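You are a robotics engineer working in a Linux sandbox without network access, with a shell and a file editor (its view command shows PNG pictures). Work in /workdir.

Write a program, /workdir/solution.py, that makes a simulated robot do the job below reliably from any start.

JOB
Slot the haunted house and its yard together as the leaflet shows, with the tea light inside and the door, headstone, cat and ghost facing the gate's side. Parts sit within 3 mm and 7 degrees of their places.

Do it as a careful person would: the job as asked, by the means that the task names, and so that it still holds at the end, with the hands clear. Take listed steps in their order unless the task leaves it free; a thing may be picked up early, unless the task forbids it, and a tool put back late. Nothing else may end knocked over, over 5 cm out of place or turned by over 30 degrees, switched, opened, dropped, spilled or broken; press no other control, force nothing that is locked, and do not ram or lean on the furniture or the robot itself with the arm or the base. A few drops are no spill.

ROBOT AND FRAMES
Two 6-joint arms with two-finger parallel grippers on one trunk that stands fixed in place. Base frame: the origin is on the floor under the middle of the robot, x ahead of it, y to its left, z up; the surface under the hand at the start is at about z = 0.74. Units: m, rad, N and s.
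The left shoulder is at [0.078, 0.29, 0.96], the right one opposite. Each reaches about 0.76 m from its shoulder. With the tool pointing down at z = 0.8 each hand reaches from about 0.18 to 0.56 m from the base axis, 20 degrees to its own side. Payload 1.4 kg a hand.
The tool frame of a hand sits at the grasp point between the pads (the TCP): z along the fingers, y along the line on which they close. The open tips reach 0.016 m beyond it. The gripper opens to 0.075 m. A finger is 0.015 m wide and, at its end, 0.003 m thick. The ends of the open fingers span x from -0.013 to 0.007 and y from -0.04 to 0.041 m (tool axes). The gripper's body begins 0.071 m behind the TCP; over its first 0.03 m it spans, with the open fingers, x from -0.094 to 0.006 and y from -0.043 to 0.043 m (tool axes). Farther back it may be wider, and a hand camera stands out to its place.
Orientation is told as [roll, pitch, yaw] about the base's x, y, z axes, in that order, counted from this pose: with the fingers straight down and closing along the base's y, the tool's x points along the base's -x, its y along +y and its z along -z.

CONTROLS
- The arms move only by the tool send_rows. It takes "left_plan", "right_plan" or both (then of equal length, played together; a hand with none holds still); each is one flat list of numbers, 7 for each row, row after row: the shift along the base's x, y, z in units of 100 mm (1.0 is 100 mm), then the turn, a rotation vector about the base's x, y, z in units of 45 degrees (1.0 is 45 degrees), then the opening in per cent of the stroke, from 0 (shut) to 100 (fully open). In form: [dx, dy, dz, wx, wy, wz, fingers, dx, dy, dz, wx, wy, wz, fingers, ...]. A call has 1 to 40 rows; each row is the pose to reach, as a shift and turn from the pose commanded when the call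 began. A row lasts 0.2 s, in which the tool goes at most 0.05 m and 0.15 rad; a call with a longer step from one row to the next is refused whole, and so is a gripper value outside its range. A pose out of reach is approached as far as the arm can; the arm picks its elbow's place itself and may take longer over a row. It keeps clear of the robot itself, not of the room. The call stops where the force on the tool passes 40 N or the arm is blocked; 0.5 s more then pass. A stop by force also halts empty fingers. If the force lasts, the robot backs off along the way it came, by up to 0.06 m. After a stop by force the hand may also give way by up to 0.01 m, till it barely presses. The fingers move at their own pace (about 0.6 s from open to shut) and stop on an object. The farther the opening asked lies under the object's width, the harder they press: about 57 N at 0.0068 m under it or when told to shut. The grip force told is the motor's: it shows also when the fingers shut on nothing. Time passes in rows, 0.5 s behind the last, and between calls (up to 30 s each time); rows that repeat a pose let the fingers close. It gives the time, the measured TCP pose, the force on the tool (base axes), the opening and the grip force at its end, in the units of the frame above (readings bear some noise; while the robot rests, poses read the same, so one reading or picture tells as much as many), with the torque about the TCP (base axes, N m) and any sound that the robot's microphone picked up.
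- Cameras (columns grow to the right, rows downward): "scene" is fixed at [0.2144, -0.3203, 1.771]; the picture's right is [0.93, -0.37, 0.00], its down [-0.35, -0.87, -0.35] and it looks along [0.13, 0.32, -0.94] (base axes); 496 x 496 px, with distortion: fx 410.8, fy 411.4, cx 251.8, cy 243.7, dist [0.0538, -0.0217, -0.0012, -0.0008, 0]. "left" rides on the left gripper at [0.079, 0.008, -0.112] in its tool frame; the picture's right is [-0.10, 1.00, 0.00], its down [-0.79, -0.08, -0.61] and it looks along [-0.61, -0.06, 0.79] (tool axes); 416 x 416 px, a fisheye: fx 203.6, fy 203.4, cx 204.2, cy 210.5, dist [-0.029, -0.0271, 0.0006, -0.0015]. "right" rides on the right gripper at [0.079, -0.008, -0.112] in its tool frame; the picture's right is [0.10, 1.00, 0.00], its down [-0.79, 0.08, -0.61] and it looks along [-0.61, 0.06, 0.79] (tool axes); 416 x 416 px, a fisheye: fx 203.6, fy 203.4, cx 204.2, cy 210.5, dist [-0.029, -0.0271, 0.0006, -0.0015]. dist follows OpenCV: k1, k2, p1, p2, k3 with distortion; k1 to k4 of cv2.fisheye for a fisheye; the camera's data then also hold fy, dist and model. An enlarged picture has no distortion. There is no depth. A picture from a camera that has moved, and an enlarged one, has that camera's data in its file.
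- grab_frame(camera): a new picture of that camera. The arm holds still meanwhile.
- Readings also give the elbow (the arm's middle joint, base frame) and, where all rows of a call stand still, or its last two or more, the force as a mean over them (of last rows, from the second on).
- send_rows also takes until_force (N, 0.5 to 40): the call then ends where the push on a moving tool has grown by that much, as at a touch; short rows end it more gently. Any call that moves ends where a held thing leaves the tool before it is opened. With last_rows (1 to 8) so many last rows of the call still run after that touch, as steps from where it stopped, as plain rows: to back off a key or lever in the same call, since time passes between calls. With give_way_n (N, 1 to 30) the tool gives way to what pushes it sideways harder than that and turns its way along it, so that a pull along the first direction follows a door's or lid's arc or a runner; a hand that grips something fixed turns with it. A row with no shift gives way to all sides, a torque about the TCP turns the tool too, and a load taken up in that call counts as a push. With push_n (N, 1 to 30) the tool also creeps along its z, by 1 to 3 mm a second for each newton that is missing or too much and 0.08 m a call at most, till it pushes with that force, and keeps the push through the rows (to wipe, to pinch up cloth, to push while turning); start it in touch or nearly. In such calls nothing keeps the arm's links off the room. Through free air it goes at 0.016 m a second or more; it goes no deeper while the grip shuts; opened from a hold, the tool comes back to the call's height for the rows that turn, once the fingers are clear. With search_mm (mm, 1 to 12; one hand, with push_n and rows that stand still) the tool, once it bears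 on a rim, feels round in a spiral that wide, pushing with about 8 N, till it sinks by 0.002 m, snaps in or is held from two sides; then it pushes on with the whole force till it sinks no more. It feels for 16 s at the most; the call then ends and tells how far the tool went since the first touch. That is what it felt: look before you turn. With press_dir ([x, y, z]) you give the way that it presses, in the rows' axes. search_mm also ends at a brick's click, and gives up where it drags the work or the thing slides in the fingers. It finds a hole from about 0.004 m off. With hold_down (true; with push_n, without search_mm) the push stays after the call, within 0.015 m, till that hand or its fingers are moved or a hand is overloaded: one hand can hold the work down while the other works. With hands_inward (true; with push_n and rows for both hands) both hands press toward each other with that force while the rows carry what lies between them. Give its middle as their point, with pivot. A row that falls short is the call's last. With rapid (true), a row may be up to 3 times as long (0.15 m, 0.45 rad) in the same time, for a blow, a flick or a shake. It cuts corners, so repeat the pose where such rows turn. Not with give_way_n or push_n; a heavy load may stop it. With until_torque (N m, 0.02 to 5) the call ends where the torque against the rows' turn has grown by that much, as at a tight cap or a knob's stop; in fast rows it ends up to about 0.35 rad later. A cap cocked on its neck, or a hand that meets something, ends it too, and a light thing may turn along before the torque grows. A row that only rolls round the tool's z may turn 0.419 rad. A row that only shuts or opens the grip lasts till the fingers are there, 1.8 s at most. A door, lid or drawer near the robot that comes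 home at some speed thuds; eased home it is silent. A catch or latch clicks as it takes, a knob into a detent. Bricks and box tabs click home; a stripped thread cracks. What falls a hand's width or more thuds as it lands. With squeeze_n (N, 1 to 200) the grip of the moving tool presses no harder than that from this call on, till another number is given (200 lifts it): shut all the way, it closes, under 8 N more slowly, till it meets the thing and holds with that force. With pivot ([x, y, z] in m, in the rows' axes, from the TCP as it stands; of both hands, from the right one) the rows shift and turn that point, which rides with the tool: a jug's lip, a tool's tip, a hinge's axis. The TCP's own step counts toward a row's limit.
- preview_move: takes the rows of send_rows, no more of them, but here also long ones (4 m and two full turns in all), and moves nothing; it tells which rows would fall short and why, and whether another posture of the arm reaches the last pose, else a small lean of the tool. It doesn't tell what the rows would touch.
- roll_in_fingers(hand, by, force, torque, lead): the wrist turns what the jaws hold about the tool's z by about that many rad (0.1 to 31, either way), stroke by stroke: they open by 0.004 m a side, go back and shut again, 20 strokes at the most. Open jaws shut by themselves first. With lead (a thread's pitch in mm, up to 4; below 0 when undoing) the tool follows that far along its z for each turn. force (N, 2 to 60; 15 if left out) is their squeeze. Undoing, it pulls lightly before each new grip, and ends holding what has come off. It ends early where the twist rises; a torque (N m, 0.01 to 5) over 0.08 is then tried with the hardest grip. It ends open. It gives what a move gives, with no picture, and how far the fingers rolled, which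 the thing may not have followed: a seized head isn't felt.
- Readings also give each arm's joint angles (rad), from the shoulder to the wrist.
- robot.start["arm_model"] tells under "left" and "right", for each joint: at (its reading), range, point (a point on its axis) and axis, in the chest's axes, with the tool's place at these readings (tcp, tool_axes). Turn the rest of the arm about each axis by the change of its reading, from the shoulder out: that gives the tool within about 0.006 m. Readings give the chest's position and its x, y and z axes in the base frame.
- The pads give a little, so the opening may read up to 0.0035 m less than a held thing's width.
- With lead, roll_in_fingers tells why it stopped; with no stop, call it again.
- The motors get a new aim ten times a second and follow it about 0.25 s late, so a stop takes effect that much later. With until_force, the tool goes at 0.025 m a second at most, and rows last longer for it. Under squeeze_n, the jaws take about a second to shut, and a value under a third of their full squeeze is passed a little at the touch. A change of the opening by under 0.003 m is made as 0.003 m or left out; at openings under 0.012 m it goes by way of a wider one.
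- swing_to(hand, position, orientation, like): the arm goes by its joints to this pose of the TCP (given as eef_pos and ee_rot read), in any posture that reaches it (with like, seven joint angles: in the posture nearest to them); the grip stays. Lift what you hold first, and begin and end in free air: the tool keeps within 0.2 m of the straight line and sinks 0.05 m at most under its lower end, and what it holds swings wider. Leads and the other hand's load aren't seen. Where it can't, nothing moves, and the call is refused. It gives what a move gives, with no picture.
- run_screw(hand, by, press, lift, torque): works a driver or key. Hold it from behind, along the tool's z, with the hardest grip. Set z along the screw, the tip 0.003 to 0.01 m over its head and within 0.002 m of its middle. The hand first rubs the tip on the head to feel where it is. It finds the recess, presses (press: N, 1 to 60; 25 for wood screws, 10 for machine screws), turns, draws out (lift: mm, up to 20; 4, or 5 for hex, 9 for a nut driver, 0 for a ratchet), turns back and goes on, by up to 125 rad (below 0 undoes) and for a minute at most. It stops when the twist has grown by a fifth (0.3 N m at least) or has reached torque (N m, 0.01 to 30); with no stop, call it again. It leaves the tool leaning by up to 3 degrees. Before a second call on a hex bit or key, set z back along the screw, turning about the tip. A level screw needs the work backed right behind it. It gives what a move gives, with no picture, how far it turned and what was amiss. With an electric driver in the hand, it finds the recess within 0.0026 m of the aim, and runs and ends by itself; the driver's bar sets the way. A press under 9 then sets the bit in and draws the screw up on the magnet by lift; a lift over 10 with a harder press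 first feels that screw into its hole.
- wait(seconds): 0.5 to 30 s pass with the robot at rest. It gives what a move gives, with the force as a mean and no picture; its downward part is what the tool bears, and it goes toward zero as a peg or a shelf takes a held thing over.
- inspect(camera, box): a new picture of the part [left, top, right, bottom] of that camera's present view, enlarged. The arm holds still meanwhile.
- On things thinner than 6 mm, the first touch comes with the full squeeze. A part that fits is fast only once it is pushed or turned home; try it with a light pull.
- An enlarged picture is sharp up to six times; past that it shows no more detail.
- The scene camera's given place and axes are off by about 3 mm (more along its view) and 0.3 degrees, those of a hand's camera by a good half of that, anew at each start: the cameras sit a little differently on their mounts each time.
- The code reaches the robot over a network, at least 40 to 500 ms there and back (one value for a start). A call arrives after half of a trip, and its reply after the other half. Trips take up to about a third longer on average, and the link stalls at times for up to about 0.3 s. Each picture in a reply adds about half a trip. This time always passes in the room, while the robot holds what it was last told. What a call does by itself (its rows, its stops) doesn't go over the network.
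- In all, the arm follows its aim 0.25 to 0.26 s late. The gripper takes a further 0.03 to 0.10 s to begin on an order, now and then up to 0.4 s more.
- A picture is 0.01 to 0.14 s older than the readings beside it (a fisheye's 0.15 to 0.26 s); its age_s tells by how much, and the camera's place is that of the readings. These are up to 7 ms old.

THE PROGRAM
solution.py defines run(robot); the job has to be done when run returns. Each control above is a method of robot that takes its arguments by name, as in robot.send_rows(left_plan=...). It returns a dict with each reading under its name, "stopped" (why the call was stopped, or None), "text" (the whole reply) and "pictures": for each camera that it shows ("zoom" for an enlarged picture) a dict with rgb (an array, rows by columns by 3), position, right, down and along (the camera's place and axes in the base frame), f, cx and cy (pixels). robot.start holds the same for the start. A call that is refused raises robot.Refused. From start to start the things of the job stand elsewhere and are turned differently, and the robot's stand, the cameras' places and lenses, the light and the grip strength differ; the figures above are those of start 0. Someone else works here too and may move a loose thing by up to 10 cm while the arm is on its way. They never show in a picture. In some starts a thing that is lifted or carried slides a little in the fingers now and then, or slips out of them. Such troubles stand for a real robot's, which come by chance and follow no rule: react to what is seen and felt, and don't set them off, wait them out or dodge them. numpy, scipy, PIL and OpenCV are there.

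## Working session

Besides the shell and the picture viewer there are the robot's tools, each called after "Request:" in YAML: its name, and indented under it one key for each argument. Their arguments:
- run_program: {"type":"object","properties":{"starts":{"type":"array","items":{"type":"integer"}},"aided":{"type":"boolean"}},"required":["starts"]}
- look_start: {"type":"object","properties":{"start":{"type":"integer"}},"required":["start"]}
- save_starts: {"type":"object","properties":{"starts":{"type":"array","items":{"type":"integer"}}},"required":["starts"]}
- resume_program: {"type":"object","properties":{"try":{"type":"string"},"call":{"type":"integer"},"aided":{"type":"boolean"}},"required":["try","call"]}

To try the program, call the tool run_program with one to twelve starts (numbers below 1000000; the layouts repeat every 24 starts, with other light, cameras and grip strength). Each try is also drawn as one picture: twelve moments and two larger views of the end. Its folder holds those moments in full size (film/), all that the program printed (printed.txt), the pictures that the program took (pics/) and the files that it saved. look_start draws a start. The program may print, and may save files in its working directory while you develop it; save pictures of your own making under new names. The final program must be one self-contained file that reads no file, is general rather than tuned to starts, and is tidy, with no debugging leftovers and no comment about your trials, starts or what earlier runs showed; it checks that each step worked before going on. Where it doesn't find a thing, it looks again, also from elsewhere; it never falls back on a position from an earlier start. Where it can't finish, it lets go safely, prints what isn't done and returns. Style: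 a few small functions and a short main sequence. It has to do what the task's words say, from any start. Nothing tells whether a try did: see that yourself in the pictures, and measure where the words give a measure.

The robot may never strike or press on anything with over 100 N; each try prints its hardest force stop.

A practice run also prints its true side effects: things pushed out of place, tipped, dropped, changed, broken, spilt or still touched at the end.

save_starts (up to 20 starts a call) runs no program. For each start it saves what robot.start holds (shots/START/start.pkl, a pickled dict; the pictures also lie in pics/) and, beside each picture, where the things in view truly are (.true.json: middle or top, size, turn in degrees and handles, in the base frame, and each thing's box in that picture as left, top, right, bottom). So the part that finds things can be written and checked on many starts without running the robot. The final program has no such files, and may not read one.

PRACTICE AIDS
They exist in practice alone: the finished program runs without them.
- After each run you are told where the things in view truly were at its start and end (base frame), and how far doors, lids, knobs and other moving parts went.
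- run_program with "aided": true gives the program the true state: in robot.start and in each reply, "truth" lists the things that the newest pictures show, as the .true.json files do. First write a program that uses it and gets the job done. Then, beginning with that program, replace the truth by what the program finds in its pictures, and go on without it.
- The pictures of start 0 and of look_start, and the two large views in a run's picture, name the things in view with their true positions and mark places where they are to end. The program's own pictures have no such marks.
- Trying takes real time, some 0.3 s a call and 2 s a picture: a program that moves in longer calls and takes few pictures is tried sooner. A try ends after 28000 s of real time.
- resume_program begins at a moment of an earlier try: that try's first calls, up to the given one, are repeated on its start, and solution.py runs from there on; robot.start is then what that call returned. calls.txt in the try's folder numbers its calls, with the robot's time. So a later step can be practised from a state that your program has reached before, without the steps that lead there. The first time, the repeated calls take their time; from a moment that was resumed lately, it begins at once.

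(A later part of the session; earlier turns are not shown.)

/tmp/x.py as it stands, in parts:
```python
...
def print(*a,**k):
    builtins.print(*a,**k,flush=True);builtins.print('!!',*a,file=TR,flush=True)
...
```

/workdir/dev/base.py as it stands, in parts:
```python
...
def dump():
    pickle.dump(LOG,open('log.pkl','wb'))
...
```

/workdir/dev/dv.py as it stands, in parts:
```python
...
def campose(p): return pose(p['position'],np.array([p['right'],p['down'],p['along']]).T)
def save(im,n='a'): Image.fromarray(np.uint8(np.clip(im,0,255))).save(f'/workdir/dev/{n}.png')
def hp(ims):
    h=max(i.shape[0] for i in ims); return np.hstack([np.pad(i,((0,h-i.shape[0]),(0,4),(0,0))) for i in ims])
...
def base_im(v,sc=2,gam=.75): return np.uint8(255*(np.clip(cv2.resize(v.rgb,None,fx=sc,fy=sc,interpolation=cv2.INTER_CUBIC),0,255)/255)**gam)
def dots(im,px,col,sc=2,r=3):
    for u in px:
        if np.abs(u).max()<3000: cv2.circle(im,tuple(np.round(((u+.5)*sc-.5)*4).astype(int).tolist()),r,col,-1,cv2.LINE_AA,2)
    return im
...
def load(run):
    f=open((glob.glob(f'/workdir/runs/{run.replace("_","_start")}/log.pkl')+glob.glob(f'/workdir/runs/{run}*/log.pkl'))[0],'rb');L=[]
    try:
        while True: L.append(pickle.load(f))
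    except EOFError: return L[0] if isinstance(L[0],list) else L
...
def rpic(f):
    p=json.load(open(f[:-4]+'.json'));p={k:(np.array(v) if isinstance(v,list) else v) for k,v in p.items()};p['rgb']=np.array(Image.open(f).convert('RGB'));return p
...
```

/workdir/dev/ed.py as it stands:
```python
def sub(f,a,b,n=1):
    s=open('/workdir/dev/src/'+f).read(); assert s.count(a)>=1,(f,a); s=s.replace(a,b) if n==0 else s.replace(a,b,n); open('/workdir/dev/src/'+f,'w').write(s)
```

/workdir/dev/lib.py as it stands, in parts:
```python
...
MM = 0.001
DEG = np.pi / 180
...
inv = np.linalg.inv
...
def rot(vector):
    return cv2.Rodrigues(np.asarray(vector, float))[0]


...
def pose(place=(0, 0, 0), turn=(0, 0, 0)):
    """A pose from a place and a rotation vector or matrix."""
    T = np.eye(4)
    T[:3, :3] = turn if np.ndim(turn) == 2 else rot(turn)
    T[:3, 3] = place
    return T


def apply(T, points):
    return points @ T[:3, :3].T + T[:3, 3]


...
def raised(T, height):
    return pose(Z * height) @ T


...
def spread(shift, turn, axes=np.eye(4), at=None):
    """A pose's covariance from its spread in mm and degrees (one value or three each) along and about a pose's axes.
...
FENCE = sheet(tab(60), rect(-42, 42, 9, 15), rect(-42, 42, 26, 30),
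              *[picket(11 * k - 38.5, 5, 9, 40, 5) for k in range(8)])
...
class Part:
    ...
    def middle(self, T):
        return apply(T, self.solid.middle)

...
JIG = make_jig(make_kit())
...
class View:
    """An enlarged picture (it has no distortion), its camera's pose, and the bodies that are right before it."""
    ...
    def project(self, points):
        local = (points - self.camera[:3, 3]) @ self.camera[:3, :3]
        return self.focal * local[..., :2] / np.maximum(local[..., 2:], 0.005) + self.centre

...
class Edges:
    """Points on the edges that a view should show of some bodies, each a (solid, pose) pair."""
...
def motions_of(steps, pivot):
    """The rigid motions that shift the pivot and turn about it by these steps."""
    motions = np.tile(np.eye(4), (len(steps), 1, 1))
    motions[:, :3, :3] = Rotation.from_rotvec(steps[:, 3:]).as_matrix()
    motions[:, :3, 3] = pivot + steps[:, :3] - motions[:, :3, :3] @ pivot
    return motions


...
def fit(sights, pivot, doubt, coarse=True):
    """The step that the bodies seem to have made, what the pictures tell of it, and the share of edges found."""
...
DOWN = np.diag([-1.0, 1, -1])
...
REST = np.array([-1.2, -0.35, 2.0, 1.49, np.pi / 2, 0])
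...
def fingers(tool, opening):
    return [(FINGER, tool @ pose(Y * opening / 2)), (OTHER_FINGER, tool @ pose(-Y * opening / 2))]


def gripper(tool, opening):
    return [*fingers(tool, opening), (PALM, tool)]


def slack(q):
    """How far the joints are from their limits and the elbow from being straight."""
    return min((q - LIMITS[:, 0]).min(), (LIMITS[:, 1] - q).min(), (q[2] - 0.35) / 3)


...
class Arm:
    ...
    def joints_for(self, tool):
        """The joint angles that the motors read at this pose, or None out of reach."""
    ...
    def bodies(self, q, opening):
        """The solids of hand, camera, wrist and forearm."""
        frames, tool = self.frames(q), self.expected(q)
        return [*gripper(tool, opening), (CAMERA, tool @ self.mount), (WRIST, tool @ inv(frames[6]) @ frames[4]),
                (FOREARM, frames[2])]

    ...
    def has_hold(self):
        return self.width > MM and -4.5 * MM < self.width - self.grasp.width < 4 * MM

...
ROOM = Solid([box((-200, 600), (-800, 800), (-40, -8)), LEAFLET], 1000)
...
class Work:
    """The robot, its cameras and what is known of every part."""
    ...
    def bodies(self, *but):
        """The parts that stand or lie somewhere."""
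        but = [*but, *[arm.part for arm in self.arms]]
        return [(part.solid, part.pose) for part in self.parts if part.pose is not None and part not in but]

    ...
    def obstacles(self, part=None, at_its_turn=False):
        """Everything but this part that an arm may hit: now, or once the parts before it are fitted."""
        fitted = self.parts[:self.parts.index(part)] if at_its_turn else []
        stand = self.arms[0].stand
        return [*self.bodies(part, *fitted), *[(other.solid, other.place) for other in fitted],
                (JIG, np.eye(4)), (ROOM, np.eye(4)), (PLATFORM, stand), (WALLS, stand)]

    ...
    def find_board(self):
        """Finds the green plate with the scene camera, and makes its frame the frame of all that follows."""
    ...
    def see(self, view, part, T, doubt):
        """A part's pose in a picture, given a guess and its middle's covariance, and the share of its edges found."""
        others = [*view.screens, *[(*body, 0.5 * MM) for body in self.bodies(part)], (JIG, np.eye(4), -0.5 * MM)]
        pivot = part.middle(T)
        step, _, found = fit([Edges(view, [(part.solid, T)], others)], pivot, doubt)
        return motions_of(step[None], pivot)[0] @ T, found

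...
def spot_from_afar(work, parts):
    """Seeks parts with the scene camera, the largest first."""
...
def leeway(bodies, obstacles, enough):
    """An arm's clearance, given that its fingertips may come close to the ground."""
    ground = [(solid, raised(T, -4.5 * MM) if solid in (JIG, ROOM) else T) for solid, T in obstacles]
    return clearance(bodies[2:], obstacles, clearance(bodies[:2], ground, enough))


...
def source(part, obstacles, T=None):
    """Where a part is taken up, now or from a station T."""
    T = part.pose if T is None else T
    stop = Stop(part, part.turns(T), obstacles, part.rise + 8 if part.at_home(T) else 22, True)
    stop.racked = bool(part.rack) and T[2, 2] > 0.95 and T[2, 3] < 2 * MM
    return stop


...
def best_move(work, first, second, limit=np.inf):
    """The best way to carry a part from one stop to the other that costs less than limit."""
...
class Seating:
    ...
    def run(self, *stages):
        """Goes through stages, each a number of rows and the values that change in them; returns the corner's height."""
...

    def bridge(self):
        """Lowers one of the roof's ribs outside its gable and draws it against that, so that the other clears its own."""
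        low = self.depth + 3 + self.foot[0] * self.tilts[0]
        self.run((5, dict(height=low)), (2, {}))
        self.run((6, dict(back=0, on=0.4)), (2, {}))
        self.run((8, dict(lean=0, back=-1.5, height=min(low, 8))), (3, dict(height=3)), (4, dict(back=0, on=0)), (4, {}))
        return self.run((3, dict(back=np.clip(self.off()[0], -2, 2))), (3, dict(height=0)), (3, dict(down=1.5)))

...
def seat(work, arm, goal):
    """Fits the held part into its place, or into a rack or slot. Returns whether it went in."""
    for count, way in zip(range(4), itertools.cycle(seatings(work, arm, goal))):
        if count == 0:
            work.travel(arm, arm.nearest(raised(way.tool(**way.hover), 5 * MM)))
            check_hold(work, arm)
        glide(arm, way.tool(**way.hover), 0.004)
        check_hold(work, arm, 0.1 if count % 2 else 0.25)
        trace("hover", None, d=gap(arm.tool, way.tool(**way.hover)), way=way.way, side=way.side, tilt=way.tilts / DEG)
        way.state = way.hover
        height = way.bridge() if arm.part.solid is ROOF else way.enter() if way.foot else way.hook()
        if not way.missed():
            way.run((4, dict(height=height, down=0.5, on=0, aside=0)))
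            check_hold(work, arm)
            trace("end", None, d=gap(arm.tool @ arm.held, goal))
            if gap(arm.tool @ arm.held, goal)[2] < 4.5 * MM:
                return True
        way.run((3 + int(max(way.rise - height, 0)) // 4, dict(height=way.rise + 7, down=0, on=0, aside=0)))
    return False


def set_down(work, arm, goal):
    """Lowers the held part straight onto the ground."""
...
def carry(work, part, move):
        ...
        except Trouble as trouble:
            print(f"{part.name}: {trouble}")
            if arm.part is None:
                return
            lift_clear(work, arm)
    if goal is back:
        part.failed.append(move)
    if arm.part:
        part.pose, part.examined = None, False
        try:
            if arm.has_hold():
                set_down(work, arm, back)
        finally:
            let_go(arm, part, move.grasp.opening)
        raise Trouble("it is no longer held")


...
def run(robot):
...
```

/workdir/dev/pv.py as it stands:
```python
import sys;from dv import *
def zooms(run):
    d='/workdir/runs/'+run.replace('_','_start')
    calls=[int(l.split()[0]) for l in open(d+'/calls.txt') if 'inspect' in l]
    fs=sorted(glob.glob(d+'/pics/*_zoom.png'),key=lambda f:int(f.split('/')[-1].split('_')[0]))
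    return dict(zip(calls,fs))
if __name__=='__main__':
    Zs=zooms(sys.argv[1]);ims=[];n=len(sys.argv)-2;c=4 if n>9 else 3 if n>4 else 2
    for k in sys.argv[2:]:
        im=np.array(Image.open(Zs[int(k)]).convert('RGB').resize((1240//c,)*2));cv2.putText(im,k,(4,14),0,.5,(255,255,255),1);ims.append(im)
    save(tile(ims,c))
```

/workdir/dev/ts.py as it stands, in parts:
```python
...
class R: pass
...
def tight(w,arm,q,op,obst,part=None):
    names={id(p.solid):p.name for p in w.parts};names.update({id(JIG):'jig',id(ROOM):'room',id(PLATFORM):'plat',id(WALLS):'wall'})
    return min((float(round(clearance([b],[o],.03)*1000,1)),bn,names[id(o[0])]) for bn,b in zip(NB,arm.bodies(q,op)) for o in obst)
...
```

View /workdir/dev/b.png

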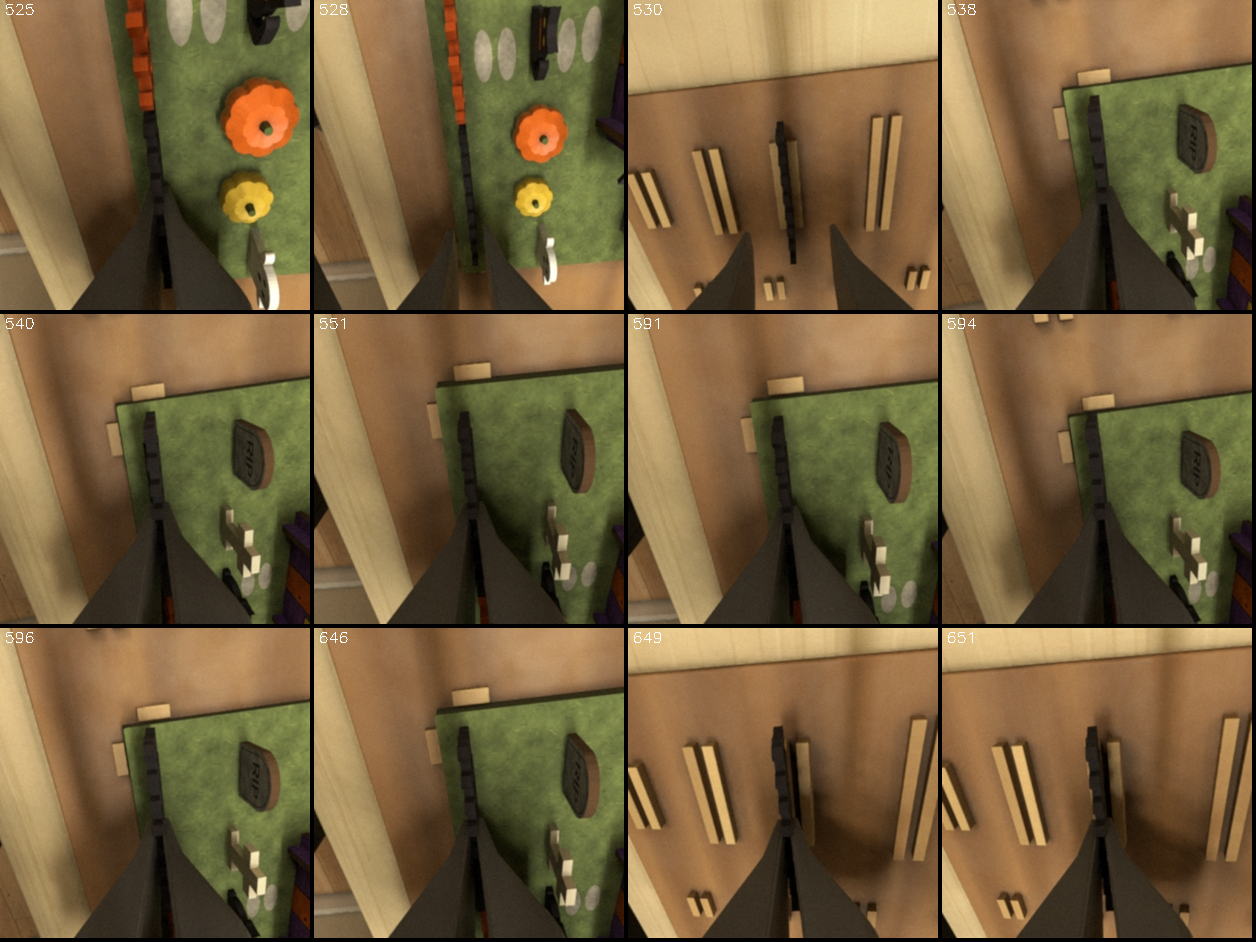

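View /workdir/dev/a.png

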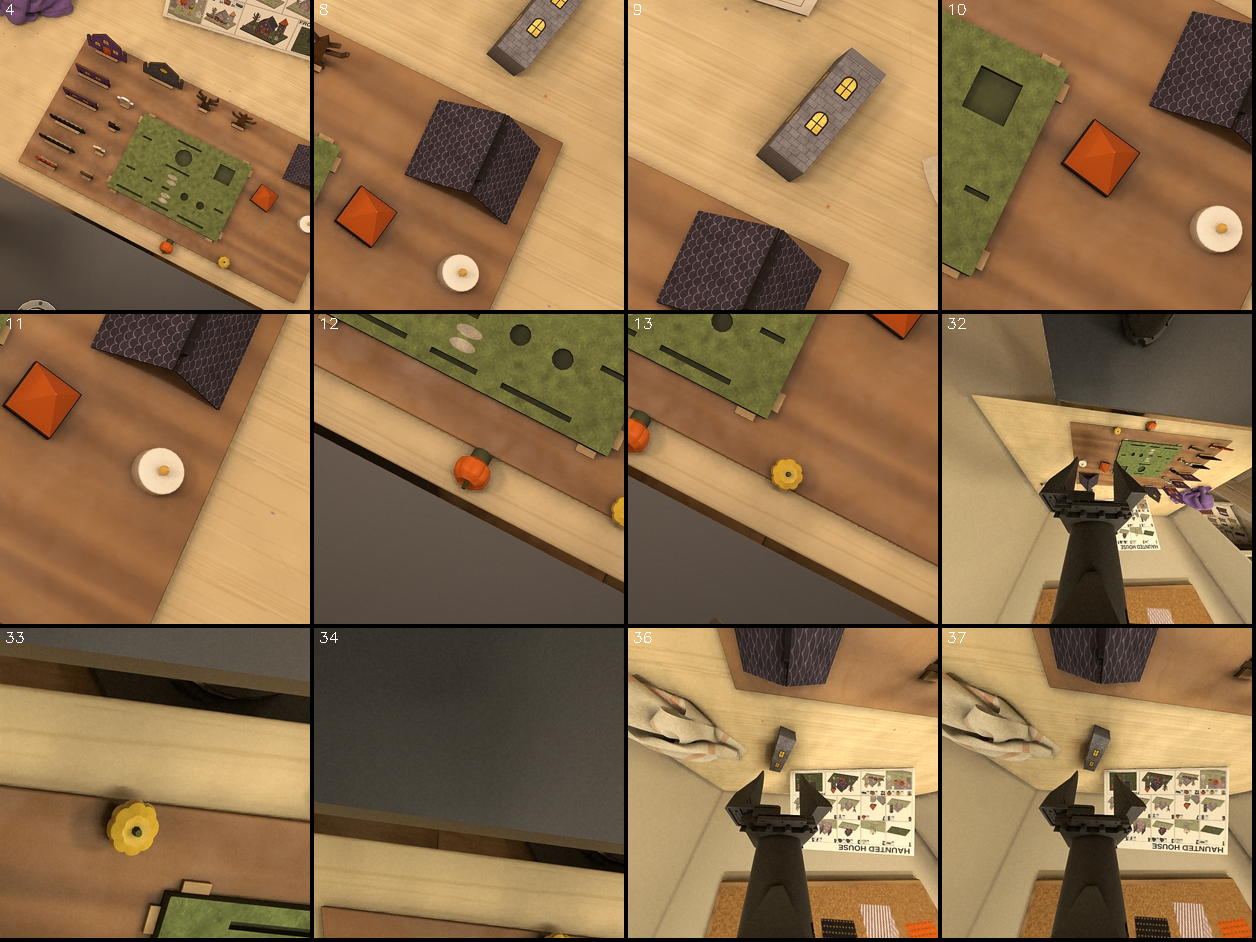

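```bash
cd /workdir/dev; cat > t.py <<'E'
from pv import *
from ts import R
Zs=zooms('027_31');r=R();r.start=pickle.load(open('/workdir/shots/0/start.pkl','rb'));w=Work(r);arm=w.arms[0]
stand=inv(pose([.341,-.0145,.748]));P={p.name:p for p in w.parts};p=P['left fence']
for q in w.parts[:-1]: q.pose=q.place
ims=[]
for k in (538,540,551,554,563,577,591,607,646):
    pic=rpic(Zs[k]);cam=stand@campose(pic);tool=cam@inv(arm.mount)
    v=View(pic,cam,[(*b,2.5*MM) for b in gripper(tool,.0035)])
    step,_,f=fit([Edges(v,[(JIG,np.eye(4))],[*v.screens,*[(*b,MM) for b in w.bodies(p)]])],tool[:3,3],spread(10,3)) if k==538 else (None,)*3
    if k==538: M=inv(motions_of(step[None],tool[:3,3])[0])
    tool=M@tool;v=View(pic,M@cam,[(*b,2.5*MM) for b in gripper(tool,.0035)])
    step,_,f=fit([Edges(v,[(JIG,np.eye(4))],[*v.screens,*[(*b,MM) for b in w.bodies(p)]])],tool[:3,3],spread(3,1))
    M2=inv(motions_of(step[None],tool[:3,3])[0]);tool=M2@tool;M=M2@M;v=View(pic,M2@v.camera,[(*b,2.5*MM) for b in gripper(tool,.0035)])
    T,g=w.see(v,p,p.place,spread(.3,.3))
    print(k,f'cam {f:.2f} tool in place',np.round(apply(inv(p.place),tool[:3,3])*1000,1),np.round(tool[:3,2],2),f'seated fit {g:.2f}',flush=True)
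    if k in(540,551,563,646):
        im=base_im(v,1.5,.55);ims.append(dots(im,v.project(Edges(v,[(FENCE,p.place)],[*v.screens,(JIG,np.eye(4),-.0003)]).points),(255,0,255),1.5,2)[:450,130:430])
save(cv2.resize(hp(ims),None,fx=1,fy=1))
E
timeout 100 python3 -u t.py
```

```text
538 cam 0.77 tool in place [-2.5  1.3 49.2] [ 0.13  0.13 -0.98] seated fit 0.24
540 cam 0.84 tool in place [-2.3  0.7 46.2] [ 0.14  0.12 -0.98] seated fit 0.26
551 cam 0.82 tool in place [ 1.1 -2.7 43.6] [-0.04  0.   -1.  ] seated fit 0.39
554 cam 0.85 tool in place [ 5.8  2.3 45.4] [-0.19  0.12 -0.97] seated fit 0.05
563 cam 0.87 tool in place [ 0.3  0.5 39.9] [-0.02  0.03 -1.  ] seated fit 0.52
577 cam 0.85 tool in place [ 0.5  0.8 40.6] [-0.02  0.02 -1.  ] seated fit 0.50
591 cam 0.78 tool in place [ 0.2 -2.1 38.1] [-0.02  0.09 -1.  ] seated fit 0.45
607 cam 0.76 tool in place [ 0.2  0.8 40.5] [-0.01  0.01 -1.  ] seated fit 0.49
646 cam 0.78 tool in place [-0.6  0.  39. ] [ 0.    0.02 -1.  ] seated fit 0.62
```

View /workdir/dev/a.png

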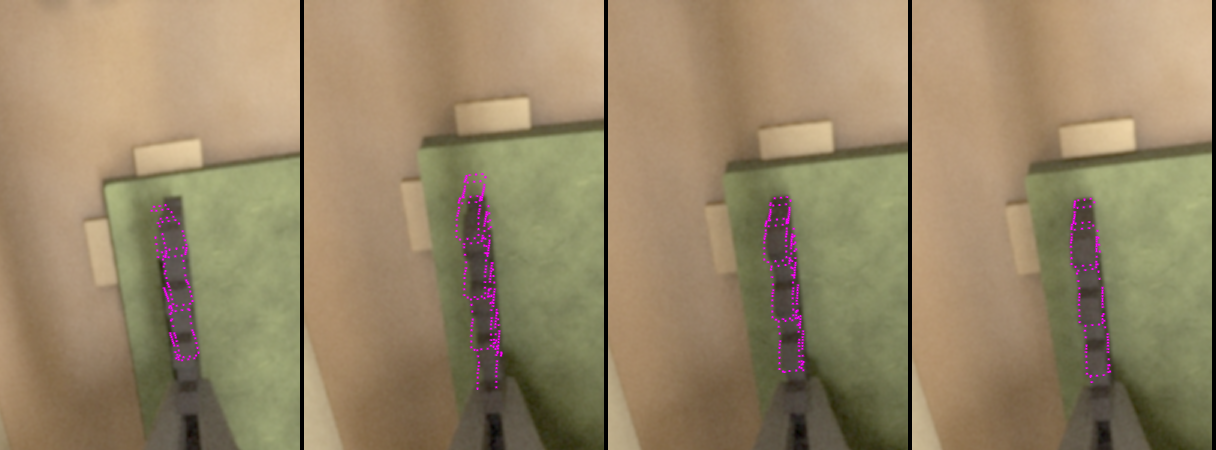

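```bash
cd /workdir/dev; cp -r src src_027; python3 - <<'E'
from ed import sub
sub('h_build.py','''    def bridge(self):''','''    def sound(self):
        """Stands a flat part on the rim beside its slot, which tells how far it has slid down in the fingers."""
        arm, high = self.arm, dict(height=self.depth + 14, down=0)
        self.run((3, high), (3, dict(back=4.5, short=0, lean=0, cant=0)))
        slip = self.run((6, dict(height=self.depth)), (2, dict(down=1.5)), (3, {})) - self.depth
        self.run((4, high))
        if slip > 2:
            arm.held = arm.held @ pose(-Z * slip * MM)
            arm.gripped = pose(-Y * np.median(arm.middles)) @ arm.held

    def bridge(self):''')
sub('h_build.py','''dict(height=way.rise + 7, down=0, on=0, aside=0)))
''','''dict(height=way.rise + 7, down=0, on=0, aside=0)))
        if count == 0 and arm.part.rack and way.foot:
            way.sound()
''')
sub('i_main.py','''        part.pose, part.examined = None, False
        try:
            if arm.has_hold():
                set_down(work, arm, back)
''','''        part.pose, part.examined = None, False
        try:
            if arm.has_hold():
                set_down(work, arm, back)
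                part.pose, part.slot = back, back if part.rack else None
''')
E
./x.sh go.py; cat > t.py <<'E'
from pv import *
from ts import *
import lib
lib.trace=lambda *a,**k:None
Zs=zooms('027_20');r=R();r.start=pickle.load(open('/workdir/shots/0/start.pkl','rb'))
fs=[Zs[k] for k in sorted(Zs)];it=iter(fs)
r.inspect=lambda **k:{'pictures':{'zoom':rpic(next(it))}}
w=Work(r);w.camera=campose(rpic(fs[0]));w.find_board();P={p.name:p for p in w.parts}
for a in w.arms: a.aim=np.r_[-1.85,REST[1:]]
w.stand_aside=lambda:None
spot_from_afar(w,[p for p in w.parts if p.pose is None])
for p in w.parts:
    if not p.rack: print(p.name,p.pose is not None and (np.round(p.middle(p.pose)*1000),np.round(p.pose[:3,2],2)))
pickle.dump(dict(stand=w.arms[0].stand,poses={p.name:p.pose for p in w.parts}),open('s20.pkl','wb'))
p=P['orange pumpkin'];print(apply(inv(w.arms[0].stand),p.middle(p.pose)))
t=time.time();here=source(p,w.obstacles(p));m=best_move(w,here,here);print(m.cost,m.arm and (m.arm.name,np.round((m.start@m.grasp.tool)[:3,1:3].T,2).tolist(),m.grasp.cost),time.time()-t,flush=True)
E
timeout 60 python3 -u t.py
```

```text
tea light (array([  30., -286.,   19.]), array([-0., -0.,  1.]))
roof (array([ 140., -255.,   36.]), array([-0.01, -0.  ,  1.  ]))
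tower (array([ 301., -256.,   10.]), array([ 0.97, -0.25,  0.  ]))
spire (array([  39., -181.,   32.]), array([ 0., -0.,  1.]))
orange pumpkin (array([-148.,  -42.,    6.]), array([-0.92,  0.08,  0.4 ]))
yellow pumpkin False
[ 0.193 -0.158  0.75 ]
inf None 1.933655023574829
```

```bash
cd /workdir/dev; cat > t.py <<'E'
from ts import *
s=pickle.load(open('s20.pkl','rb'));r=R();r.start=pickle.load(open('/workdir/shots/0/start.pkl','rb'));w=Work(r);P={p.name:p for p in w.parts}
for a in w.arms: a.stand=s['stand']
for n,T in s['poses'].items(): P[n].pose=T
p=P['orange pumpkin'];T=p.pose
st=source(p,w.obstacles(p));c=apply(T,Z*19*MM);ax=T[:3,2];print(c)
ob=[(so, raised(U, -4.5 * MM) if so in (JIG, ROOM) else U) for so,U in st.obstacles]
res=[]
for arm in w.arms:
  for hd in range(-180,180,15):
    for lean in range(-70,71,10):
      for roll in range(-50,51,10):
        R=rot(Z*hd*DEG)@rot(X*roll*DEG)@rot(Y*lean*DEG)@DOWN
        tool=pose(c,R)@pose(-Z*9*MM)
        q=arm.joints_for(tool)
        if q is None or slack(q)<0: continue
        skew=np.degrees(np.arcsin(abs(R[:,1]@ax)))
        room=leeway(arm.bodies(q,.051),st.obstacles,.02)
        if room>-.004: res.append((float(round(room*1000,1)),arm.name,hd,lean,roll,round(skew),float(round(slack(q),2)),q,arm))
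res.sort(key=lambda r:-r[0])
print(len(res))
for lim in (12,25,35,45,60,90):
    print(lim)
    for r in [r for r in res if r[5]<=lim][:4]: print('  ',r[:7],tight(w,r[8],r[7],.051,ob))
E
timeout 100 python3 -u t.py
```

```text
[-0.149 -0.042  0.007]
184
12
   (4.3, 'right', 0, 30, 0, 4, 0.59) (4.3, 'f1', 'jig')
   (3.8, 'right', -15, 30, 0, 9, 0.62) (3.8, 'cam', 'plat')
   (-3.9, 'left', 0, 30, -10, 0, 0.14) (-3.9, 'f1', 'jig')
   (-3.9, 'right', -15, 30, 10, 5, 0.65) (-3.9, 'f2', 'jig')
25
   (4.3, 'right', 0, 30, 0, 4, 0.59) (4.3, 'f1', 'jig')
   (4.3, 'right', 15, 30, 0, 18, 0.56) (4.3, 'f1', 'jig')
   (4.0, 'left', 15, 30, 0, 18, 0.19) (4.0, 'cam', 'plat')
   (3.8, 'right', -15, 30, 0, 9, 0.62) (3.8, 'cam', 'plat')
35
   (4.3, 'right', 0, 30, 0, 4, 0.59) (4.3, 'f1', 'jig')
   (4.3, 'right', 15, 30, 0, 18, 0.56) (4.3, 'f1', 'jig')
   (4.0, 'left', 15, 30, 0, 18, 0.19) (4.0, 'cam', 'plat')
   (3.8, 'right', -15, 30, 0, 9, 0.62) (3.8, 'cam', 'plat')
45
   (4.3, 'right', 0, 30, 0, 4, 0.59) (4.3, 'f1', 'jig')
   (4.3, 'right', 15, 30, 0, 18, 0.56) (4.3, 'f1', 'jig')
   (4.0, 'left', 15, 30, 0, 18, 0.19) (4.0, 'cam', 'plat')
   (3.8, 'right', -15, 30, 0, 9, 0.62) (3.8, 'cam', 'plat')
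60
   (4.3, 'right', 0, 30, 0, 4, 0.59) (4.3, 'f1', 'jig')
   (4.3, 'right', 15, 30, 0, 18, 0.56) (4.3, 'f1', 'jig')
   (4.0, 'left', 15, 30, 0, 18, 0.19) (4.0, 'cam', 'plat')
   (3.8, 'right', -15, 30, 0, 9, 0.62) (3.8, 'cam', 'plat')
90
   (4.3, 'right', 0, 30, 0, 4, 0.59) (4.3, 'f1', 'jig')
   (4.3, 'right', 15, 30, 0, 18, 0.56) (4.3, 'f1', 'jig')
   (4.0, 'left', 15, 30, 0, 18, 0.19) (4.0, 'cam', 'plat')
   (3.8, 'right', -15, 30, 0, 9, 0.62) (3.8, 'cam', 'plat')
```

```bash
cd /workdir/dev; ls; cat t.py; cat ts.py; wc -l src/*.py
```

```text
__pycache__
a.png
b.png
base.py
build.py
cam6.pkl
dv.py
e1.py
e10.py
e11.py
e2.py
e3.py
e4.py
e5.py
e6.py
e7.py
e8.py
e9.py
ed.py
faces.py
fit0.py
found.pkl
full.py
g6.pkl
go.py
k1.py
kin.py
lib.py
m.py
m1.py
mont.py
o1.txt
o2.txt
pfit.py
pv.py
rec.py
s20.pkl
sc.py
sc0.png
sc12.png
src
src_019
src_021
src_024
src_025
src_027
st.py
t.py
t1.py
t2.py
t3.py
t4.out
t4.py
tf.py
tf2.py
tp.py
tq.py
tr.py
ts.py
tu.py
tv.py
tw.py
u.py
v.py
x.sh
from ts import *
s=pickle.load(open('s20.pkl','rb'));r=R();r.start=pickle.load(open('/workdir/shots/0/start.pkl','rb'));w=Work(r);P={p.name:p for p in w.parts}
for a in w.arms: a.stand=s['stand']
for n,T in s['poses'].items(): P[n].pose=T
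p=P['orange pumpkin'];T=p.pose
st=source(p,w.obstacles(p));c=apply(T,Z*19*MM);ax=T[:3,2];print(c)
ob=[(so, raised(U, -4.5 * MM) if so in (JIG, ROOM) else U) for so,U in st.obstacles]
res=[]
for arm in w.arms:
  for hd in range(-180,180,15):
    for lean in range(-70,71,10):
      for roll in range(-50,51,10):
        R=rot(Z*hd*DEG)@rot(X*roll*DEG)@rot(Y*lean*DEG)@DOWN
        tool=pose(c,R)@pose(-Z*9*MM)
        q=arm.joints_for(tool)
        if q is None or slack(q)<0: continue
        skew=np.degrees(np.arcsin(abs(R[:,1]@ax)))
        room=leeway(arm.bodies(q,.051),st.obstacles,.02)
        if room>-.004: res.append((float(round(room*1000,1)),arm.name,hd,lean,roll,round(skew),float(round(slack(q),2)),q,arm))
res.sort(key=lambda r:-r[0])
print(len(res))
for lim in (12,25,35,45,60,90):
    print(lim)
    for r in [r for r in res if r[5]<=lim][:4]: print('  ',r[:7],tight(w,r[8],r[7],.051,ob))
from dv import *
class R: pass
def restore(run,call=None):
    d=f'/workdir/runs/{run.replace("_","_start")}';fs=sorted(glob.glob(d+'/state*.pkl'),key=lambda f:int(f.split('state')[1][:-4]))
    s=pickle.load(open(fs[-1] if call is None else f'{d}/state{call}.pkl','rb'))
    r=R();r.start=pickle.load(open('/workdir/shots/0/start.pkl','rb'));w=Work(r);w.camera=s['camera']
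    for p,x in zip(w.parts,s['parts']): p.__dict__.update(x)
    for a,x in zip(w.arms,s['arms']): a.__dict__.update(x)
    return w,{p.name:p for p in w.parts}
NB=['f1','f2','palm','cam','wrist','fore','held']
def tight(w,arm,q,op,obst,part=None):
    names={id(p.solid):p.name for p in w.parts};names.update({id(JIG):'jig',id(ROOM):'room',id(PLATFORM):'plat',id(WALLS):'wall'})
    return min((float(round(clearance([b],[o],.03)*1000,1)),bn,names[id(o[0])]) for bn,b in zip(NB,arm.bodies(q,op)) for o in obst)
def why(w,st,arm,g,T):
    tool=T@g.tool;op=g.opening if st.taking else release_opening(g);out=[]
    if tool[2,2]>-.25: return 'up'
    for nm,t in (('at',tool),('back',backed(tool,.05)),('up',raised(tool,st.rise*MM))):
        q=arm.solve(t,.03)
        if q is None:
            q=arm.joints_for(t)
            return nm+(':far' if q is None else ':lim%d'%np.argmin(np.minimum(q-LIMITS[:,0],LIMITS[:,1]-q)*[1,1,.3,1,1,1]))
        out.append(tight(w,arm,q,op,st.obstacles))
    return str(min(out))
  207 src/a_geom.py
  176 src/b_kit.py
  163 src/c_vision.py
  236 src/d_arm.py
  218 src/e_world.py
  199 src/f_find.py
  206 src/g_plan.py
  351 src/h_build.py
  128 src/i_main.py
 1884 total
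```

```bash
cd /workdir/dev; cat src/g_plan.py
```

```text
# ---------------------------------------------------------------- planning

Move = collections.namedtuple("Move", "cost arm grasp start goal")
NO_MOVE = Move(np.inf, None, None, None, None)
EASY = 6.5  # a move that costs less needs no detour


def backed(tool, distance):
    return tool @ pose(-Z * distance)


def approach_length(solid, grasp):
    """How far the open hand has to draw back to be clear of the part."""
    for distance in np.arange(0.03, 0.1, 0.01):
        if clearance(fingers(backed(grasp.tool, distance), 0), [(solid, np.eye(4))], 0.02) > 0.011:
            break
    return distance


def entry_pose(part, T, tool, opening):
    """The nearest pose to the tool's at which the open fingers pass a flat part on both sides; None if they can't."""
    points = apply(inv(tool) @ T, part.solid.points)
    between = points[(points[:, 2] < 0.018) & (points[:, 0] < 0.015), 1]
    least, most = between.max(initial=-1) + 0.007 - opening / 2, between.min(initial=1) - 0.007 + opening / 2
    return tool @ pose(Y * np.clip(0, least, most)) if least < most + 0.002 else None


def release_opening(grasp):
    return min(grasp.width + 0.009, STROKE)


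def leeway(bodies, obstacles, enough):
    """An arm's clearance, given that its fingertips may come close to the ground."""
    ground = [(solid, raised(T, -4.5 * MM) if solid in (JIG, ROOM) else T) for solid, T in obstacles]
    return clearance(bodies[2:], obstacles, clearance(bodies[:2], ground, enough))


class Stop:
    """Poses, any one of which will do, at which a part is taken up or set down; it is lifted by rise (mm) there."""

    def __init__(self, part, poses, obstacles, rise, taking):
        self.part, self.poses, self.obstacles, self.rise, self.taking = part, poses, obstacles, rise, taking
        self.racked, self.known = False, {}

    def options(self, grasp):
        """The poses for a grasp and their costs. A pinch can lean a part that stands in a rack toward the robot."""
        yield from ((0, T) for T in self.poses)
        for T in self.poses if self.racked and grasp.width < 6 * MM else ():
            T = about(T[:3, 3] + Z * 4 * MM, Y * (-6 * DEG - np.arcsin(T[0, 2]))) @ T
            for more in (0, 6, 12, 18):
                yield 0.6 + more / 8, about((T @ grasp.tool)[:3, 3], Y * -more * DEG) @ T

    def rate(self, arm, grasp, T):
        """What it costs to hold the part so, to come or go, and to lift it; infinite if that is impossible."""
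        tool, opening = T @ grasp.tool, grasp.opening if self.taking else release_opening(grasp)
        room, least_slack = clearance(gripper(grasp.tool, opening)[2:], [(self.part.solid, np.eye(4))], 0.012), 1
        entry = entry_pose(self.part, self.poses[0], tool, opening) if self.racked else tool
        if entry is None or (abs(grasp.tool[2, 1]) > 0.1 and self.part.at_home(T)):  # a slanting grasp is too rough to fit with
            return np.inf
        for on_the_way, width in ((entry, opening), (raised(tool, self.rise * MM), grasp.width),
                                  (backed(entry, 0.05), opening), (tool, grasp.width)):
            q = arm.solve(on_the_way, 0.03)
            room = 0 if q is None else leeway(arm.bodies(q, width), self.obstacles, room)
            if room < 1.5 * MM:
                return np.inf
            least_slack = min(least_slack, slack(q))
        return (0.012 / room - 1) * 0.8 + max(0, 0.25 - least_slack) * 8

    def best(self, arm, grasp):
        """The least cost of a grasp here, and the pose that has it."""
        key = arm.name, id(grasp)
            best, options = (np.inf, None), []
            for cost, T in self.options(grasp):
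                q = arm.joints_for(backed(T @ grasp.tool, 0.02)) if T[2] @ grasp.tool[:, 2] < -0.25 else None
                if q is not None and slack(q) > -0.1:
                    options.append((cost + 0.1 * abs(q[5]), T))
            for cost, T in sorted(options, key=lambda option: option[0]):
                if cost < best[0]:
                    best = min(best, (cost + self.rate(arm, grasp, T), T), key=lambda rated: rated[0])
            self.known[key] = best


def source(part, obstacles, T=None):
    """Where a part is taken up, now or from a station T."""
    T = part.pose if T is None else T
    stop = Stop(part, part.turns(T), obstacles, part.rise + 8 if part.at_home(T) else 22, True)
    stop.racked = bool(part.rack) and T[2, 2] > 0.95 and T[2, 3] < 2 * MM
    return stop


def target(work, part):
    return Stop(part, part.turns(part.place), work.obstacles(part, True), part.rise + 9, False)


def best_move(work, first, second, limit=np.inf):
    """The best way to carry a part from one stop to the other that costs less than limit."""
    best, part = NO_MOVE, first.part
    for grasp, arm in itertools.product(part.grasps, work.arms):
        cost = grasp.cost + 0.2 * arm.parked()
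        cost += 2 * sum(move.arm is arm and abs(move.grasp.tool - grasp.tool).max() < 0.25 for move in part.failed)
        for stop in sorted((first, second), key=lambda stop: -len(stop.known)):
            cost += stop.best(arm, grasp)[0] if cost < limit else 0
        if cost < limit:
            best, limit = Move(cost, arm, grasp, first.best(arm, grasp)[1], second.best(arm, grasp)[1]), cost
    return best


def stations(work, part, tilt=0):
    """Poses at which a part may be put down for a while, the freest first: in a slot if it is flat, else on the board."""
    if part.rack:
        base = np.ptp(part.solid.corners[part.solid.corners[:, 2] < TAB * MM / 2, 1])
        spots = [pose([other.rack[0] * MM, other.rack[1] * MM, 0]) for other in work.parts if other.rack]
        spots += [other.place @ pose(Y * np.sign(other.place[1, 3]) * (other.foot[1] * MM - base - 0.008) / 2)
                  for other in work.parts[-2:] if base < other.foot[1] * MM - 0.008]
        turns = [pose(turn=Z * np.pi * k) for k in range(2 // part.alike)]
    else:
        spots = [pose([x * MM, y * MM, 0]) for x in range(-80, 141, 55) for y in (-185, -235, -285, 200)]
        turns = [pose(turn=Z * heading * DEG) @ part.solid.resting(Y * tilt * DEG)
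                 for heading in np.arange(0, 360 if tilt else 360 / part.alike, 30)]
    around = [*work.obstacles(part), *work.obstacles(part, True)]
    around = [body for body in around if body[0] not in (JIG, ROOM)]
    found = [(clearance([(part.solid, spot @ turn)], around, 0.09), spot @ turn) for spot in spots for turn in turns]
    return [T for room, T in sorted(found, key=lambda option: -option[0])
            if room > 0.022 and (part.rack or clearance([(part.solid, raised(T, 3 * MM))], [(JIG, np.eye(4))], 0.01) > 2 * MM)]


def blocks(work, part, T):
    """Whether the part, put down at T, would be in the way of one that is fitted before it."""
    def possible(other):
        start = source(other, work.obstacles(other, True))
        return best_move(work, start, target(work, other), EASY).arm is not None

    earlier = [other for other in work.parts[:work.parts.index(part)] if not other.done and other.pose is not None]
    now, part.pose = part.pose, T
    hindered = [other for other in earlier if not possible(other)]
    part.pose = now
    return any(map(possible, hindered))


def detour(work, part, limit, suits=lambda T: True):
    """The first of two moves, by way of a station that suits, that together cost less than limit."""
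    here, there = source(part, work.obstacles(part)), target(work, part)
    least = best_move(work, here, here).cost / 2
    best = NO_MOVE
    for tilt in part.tilts[:2] if part.pose[2, 2] < 0.7 and not part.rack else (0,):
        for count, T in enumerate(filter(suits, stations(work, part, tilt)) if least < limit and best.arm is None else []):
            if best.arm and (count > 12 or best.cost < 2 * least + 1.5):
                break
            first = best_move(work, here, Stop(part, part.turns(T), here.obstacles, 20, False), limit)
            if first.arm:
                second = best_move(work, source(part, there.obstacles, T), there, limit - first.cost)
                if second.arm and not blocks(work, part, T):
                    best = first._replace(cost=first.cost + second.cost)
                    limit = best.cost
    return best


def route(work, part):
    """A move to the part's place where that will be easy at its turn, else to a station if that is better."""
    direct = best_move(work, source(part, work.obstacles(part, True)), target(work, part))
    if direct.cost < (4.5 if part.rack else 3.5):
        return direct
    return min(direct, detour(work, part, direct.cost - 2 * (direct.cost < EASY)), key=lambda move: move.cost)


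def plan(work, part):
    """The next move for a part. One that lies so that there is no route is first laid elsewhere."""
    move, now = route(work, part), part.pose
    here = source(part, work.obstacles(part))
    if move.arm or part.rack or not best_move(work, here, here).arm:
        return move
    tilt = min(part.tilts, key=lambda tilt: abs(np.cos(tilt * DEG) - now[2, 2]))
    firsts = (best_move(work, here, Stop(part, part.turns(T), here.obstacles, 20, False))
              for T in np.random.default_rng(0).permutation(stations(work, part, tilt)))
    for first in itertools.islice((first for first in firsts if first.arm), 12):
        part.pose = first.goal
        onward, part.pose = route(work, part), now
        if onward.arm and not blocks(work, part, first.goal):
            return first
    return NO_MOVE


def apart(part, other, T):
    """How far over the ground the other part would be from this one at T."""
    return np.linalg.norm((other.middle(T) - part.middle(part.pose))[:2])


def making_way(work, part, other):
    """A move that takes the other part farther away from this one."""
    return detour(work, other, np.inf, lambda T: apart(part, other, T) > apart(part, other, other.pose) + 0.04)


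def in_the_way(work, part):
    """The fewest unfitted neighbours without which the part could be taken."""
    others = [other for other in work.parts if other is not part and not other.done and other.pose is not None]
    others = sorted(others, key=lambda other: apart(part, other, other.pose))[:4]
    for some in [some for count in (0, 1, 2) for some in itertools.combinations(others, count)]:
        gone = [other.pose for other in some]
        here = source(part, [body for body in work.obstacles(part) if not any(body[1] is T for T in gone)])
        if best_move(work, here, here, 22).arm:
            return some
    return ()
```

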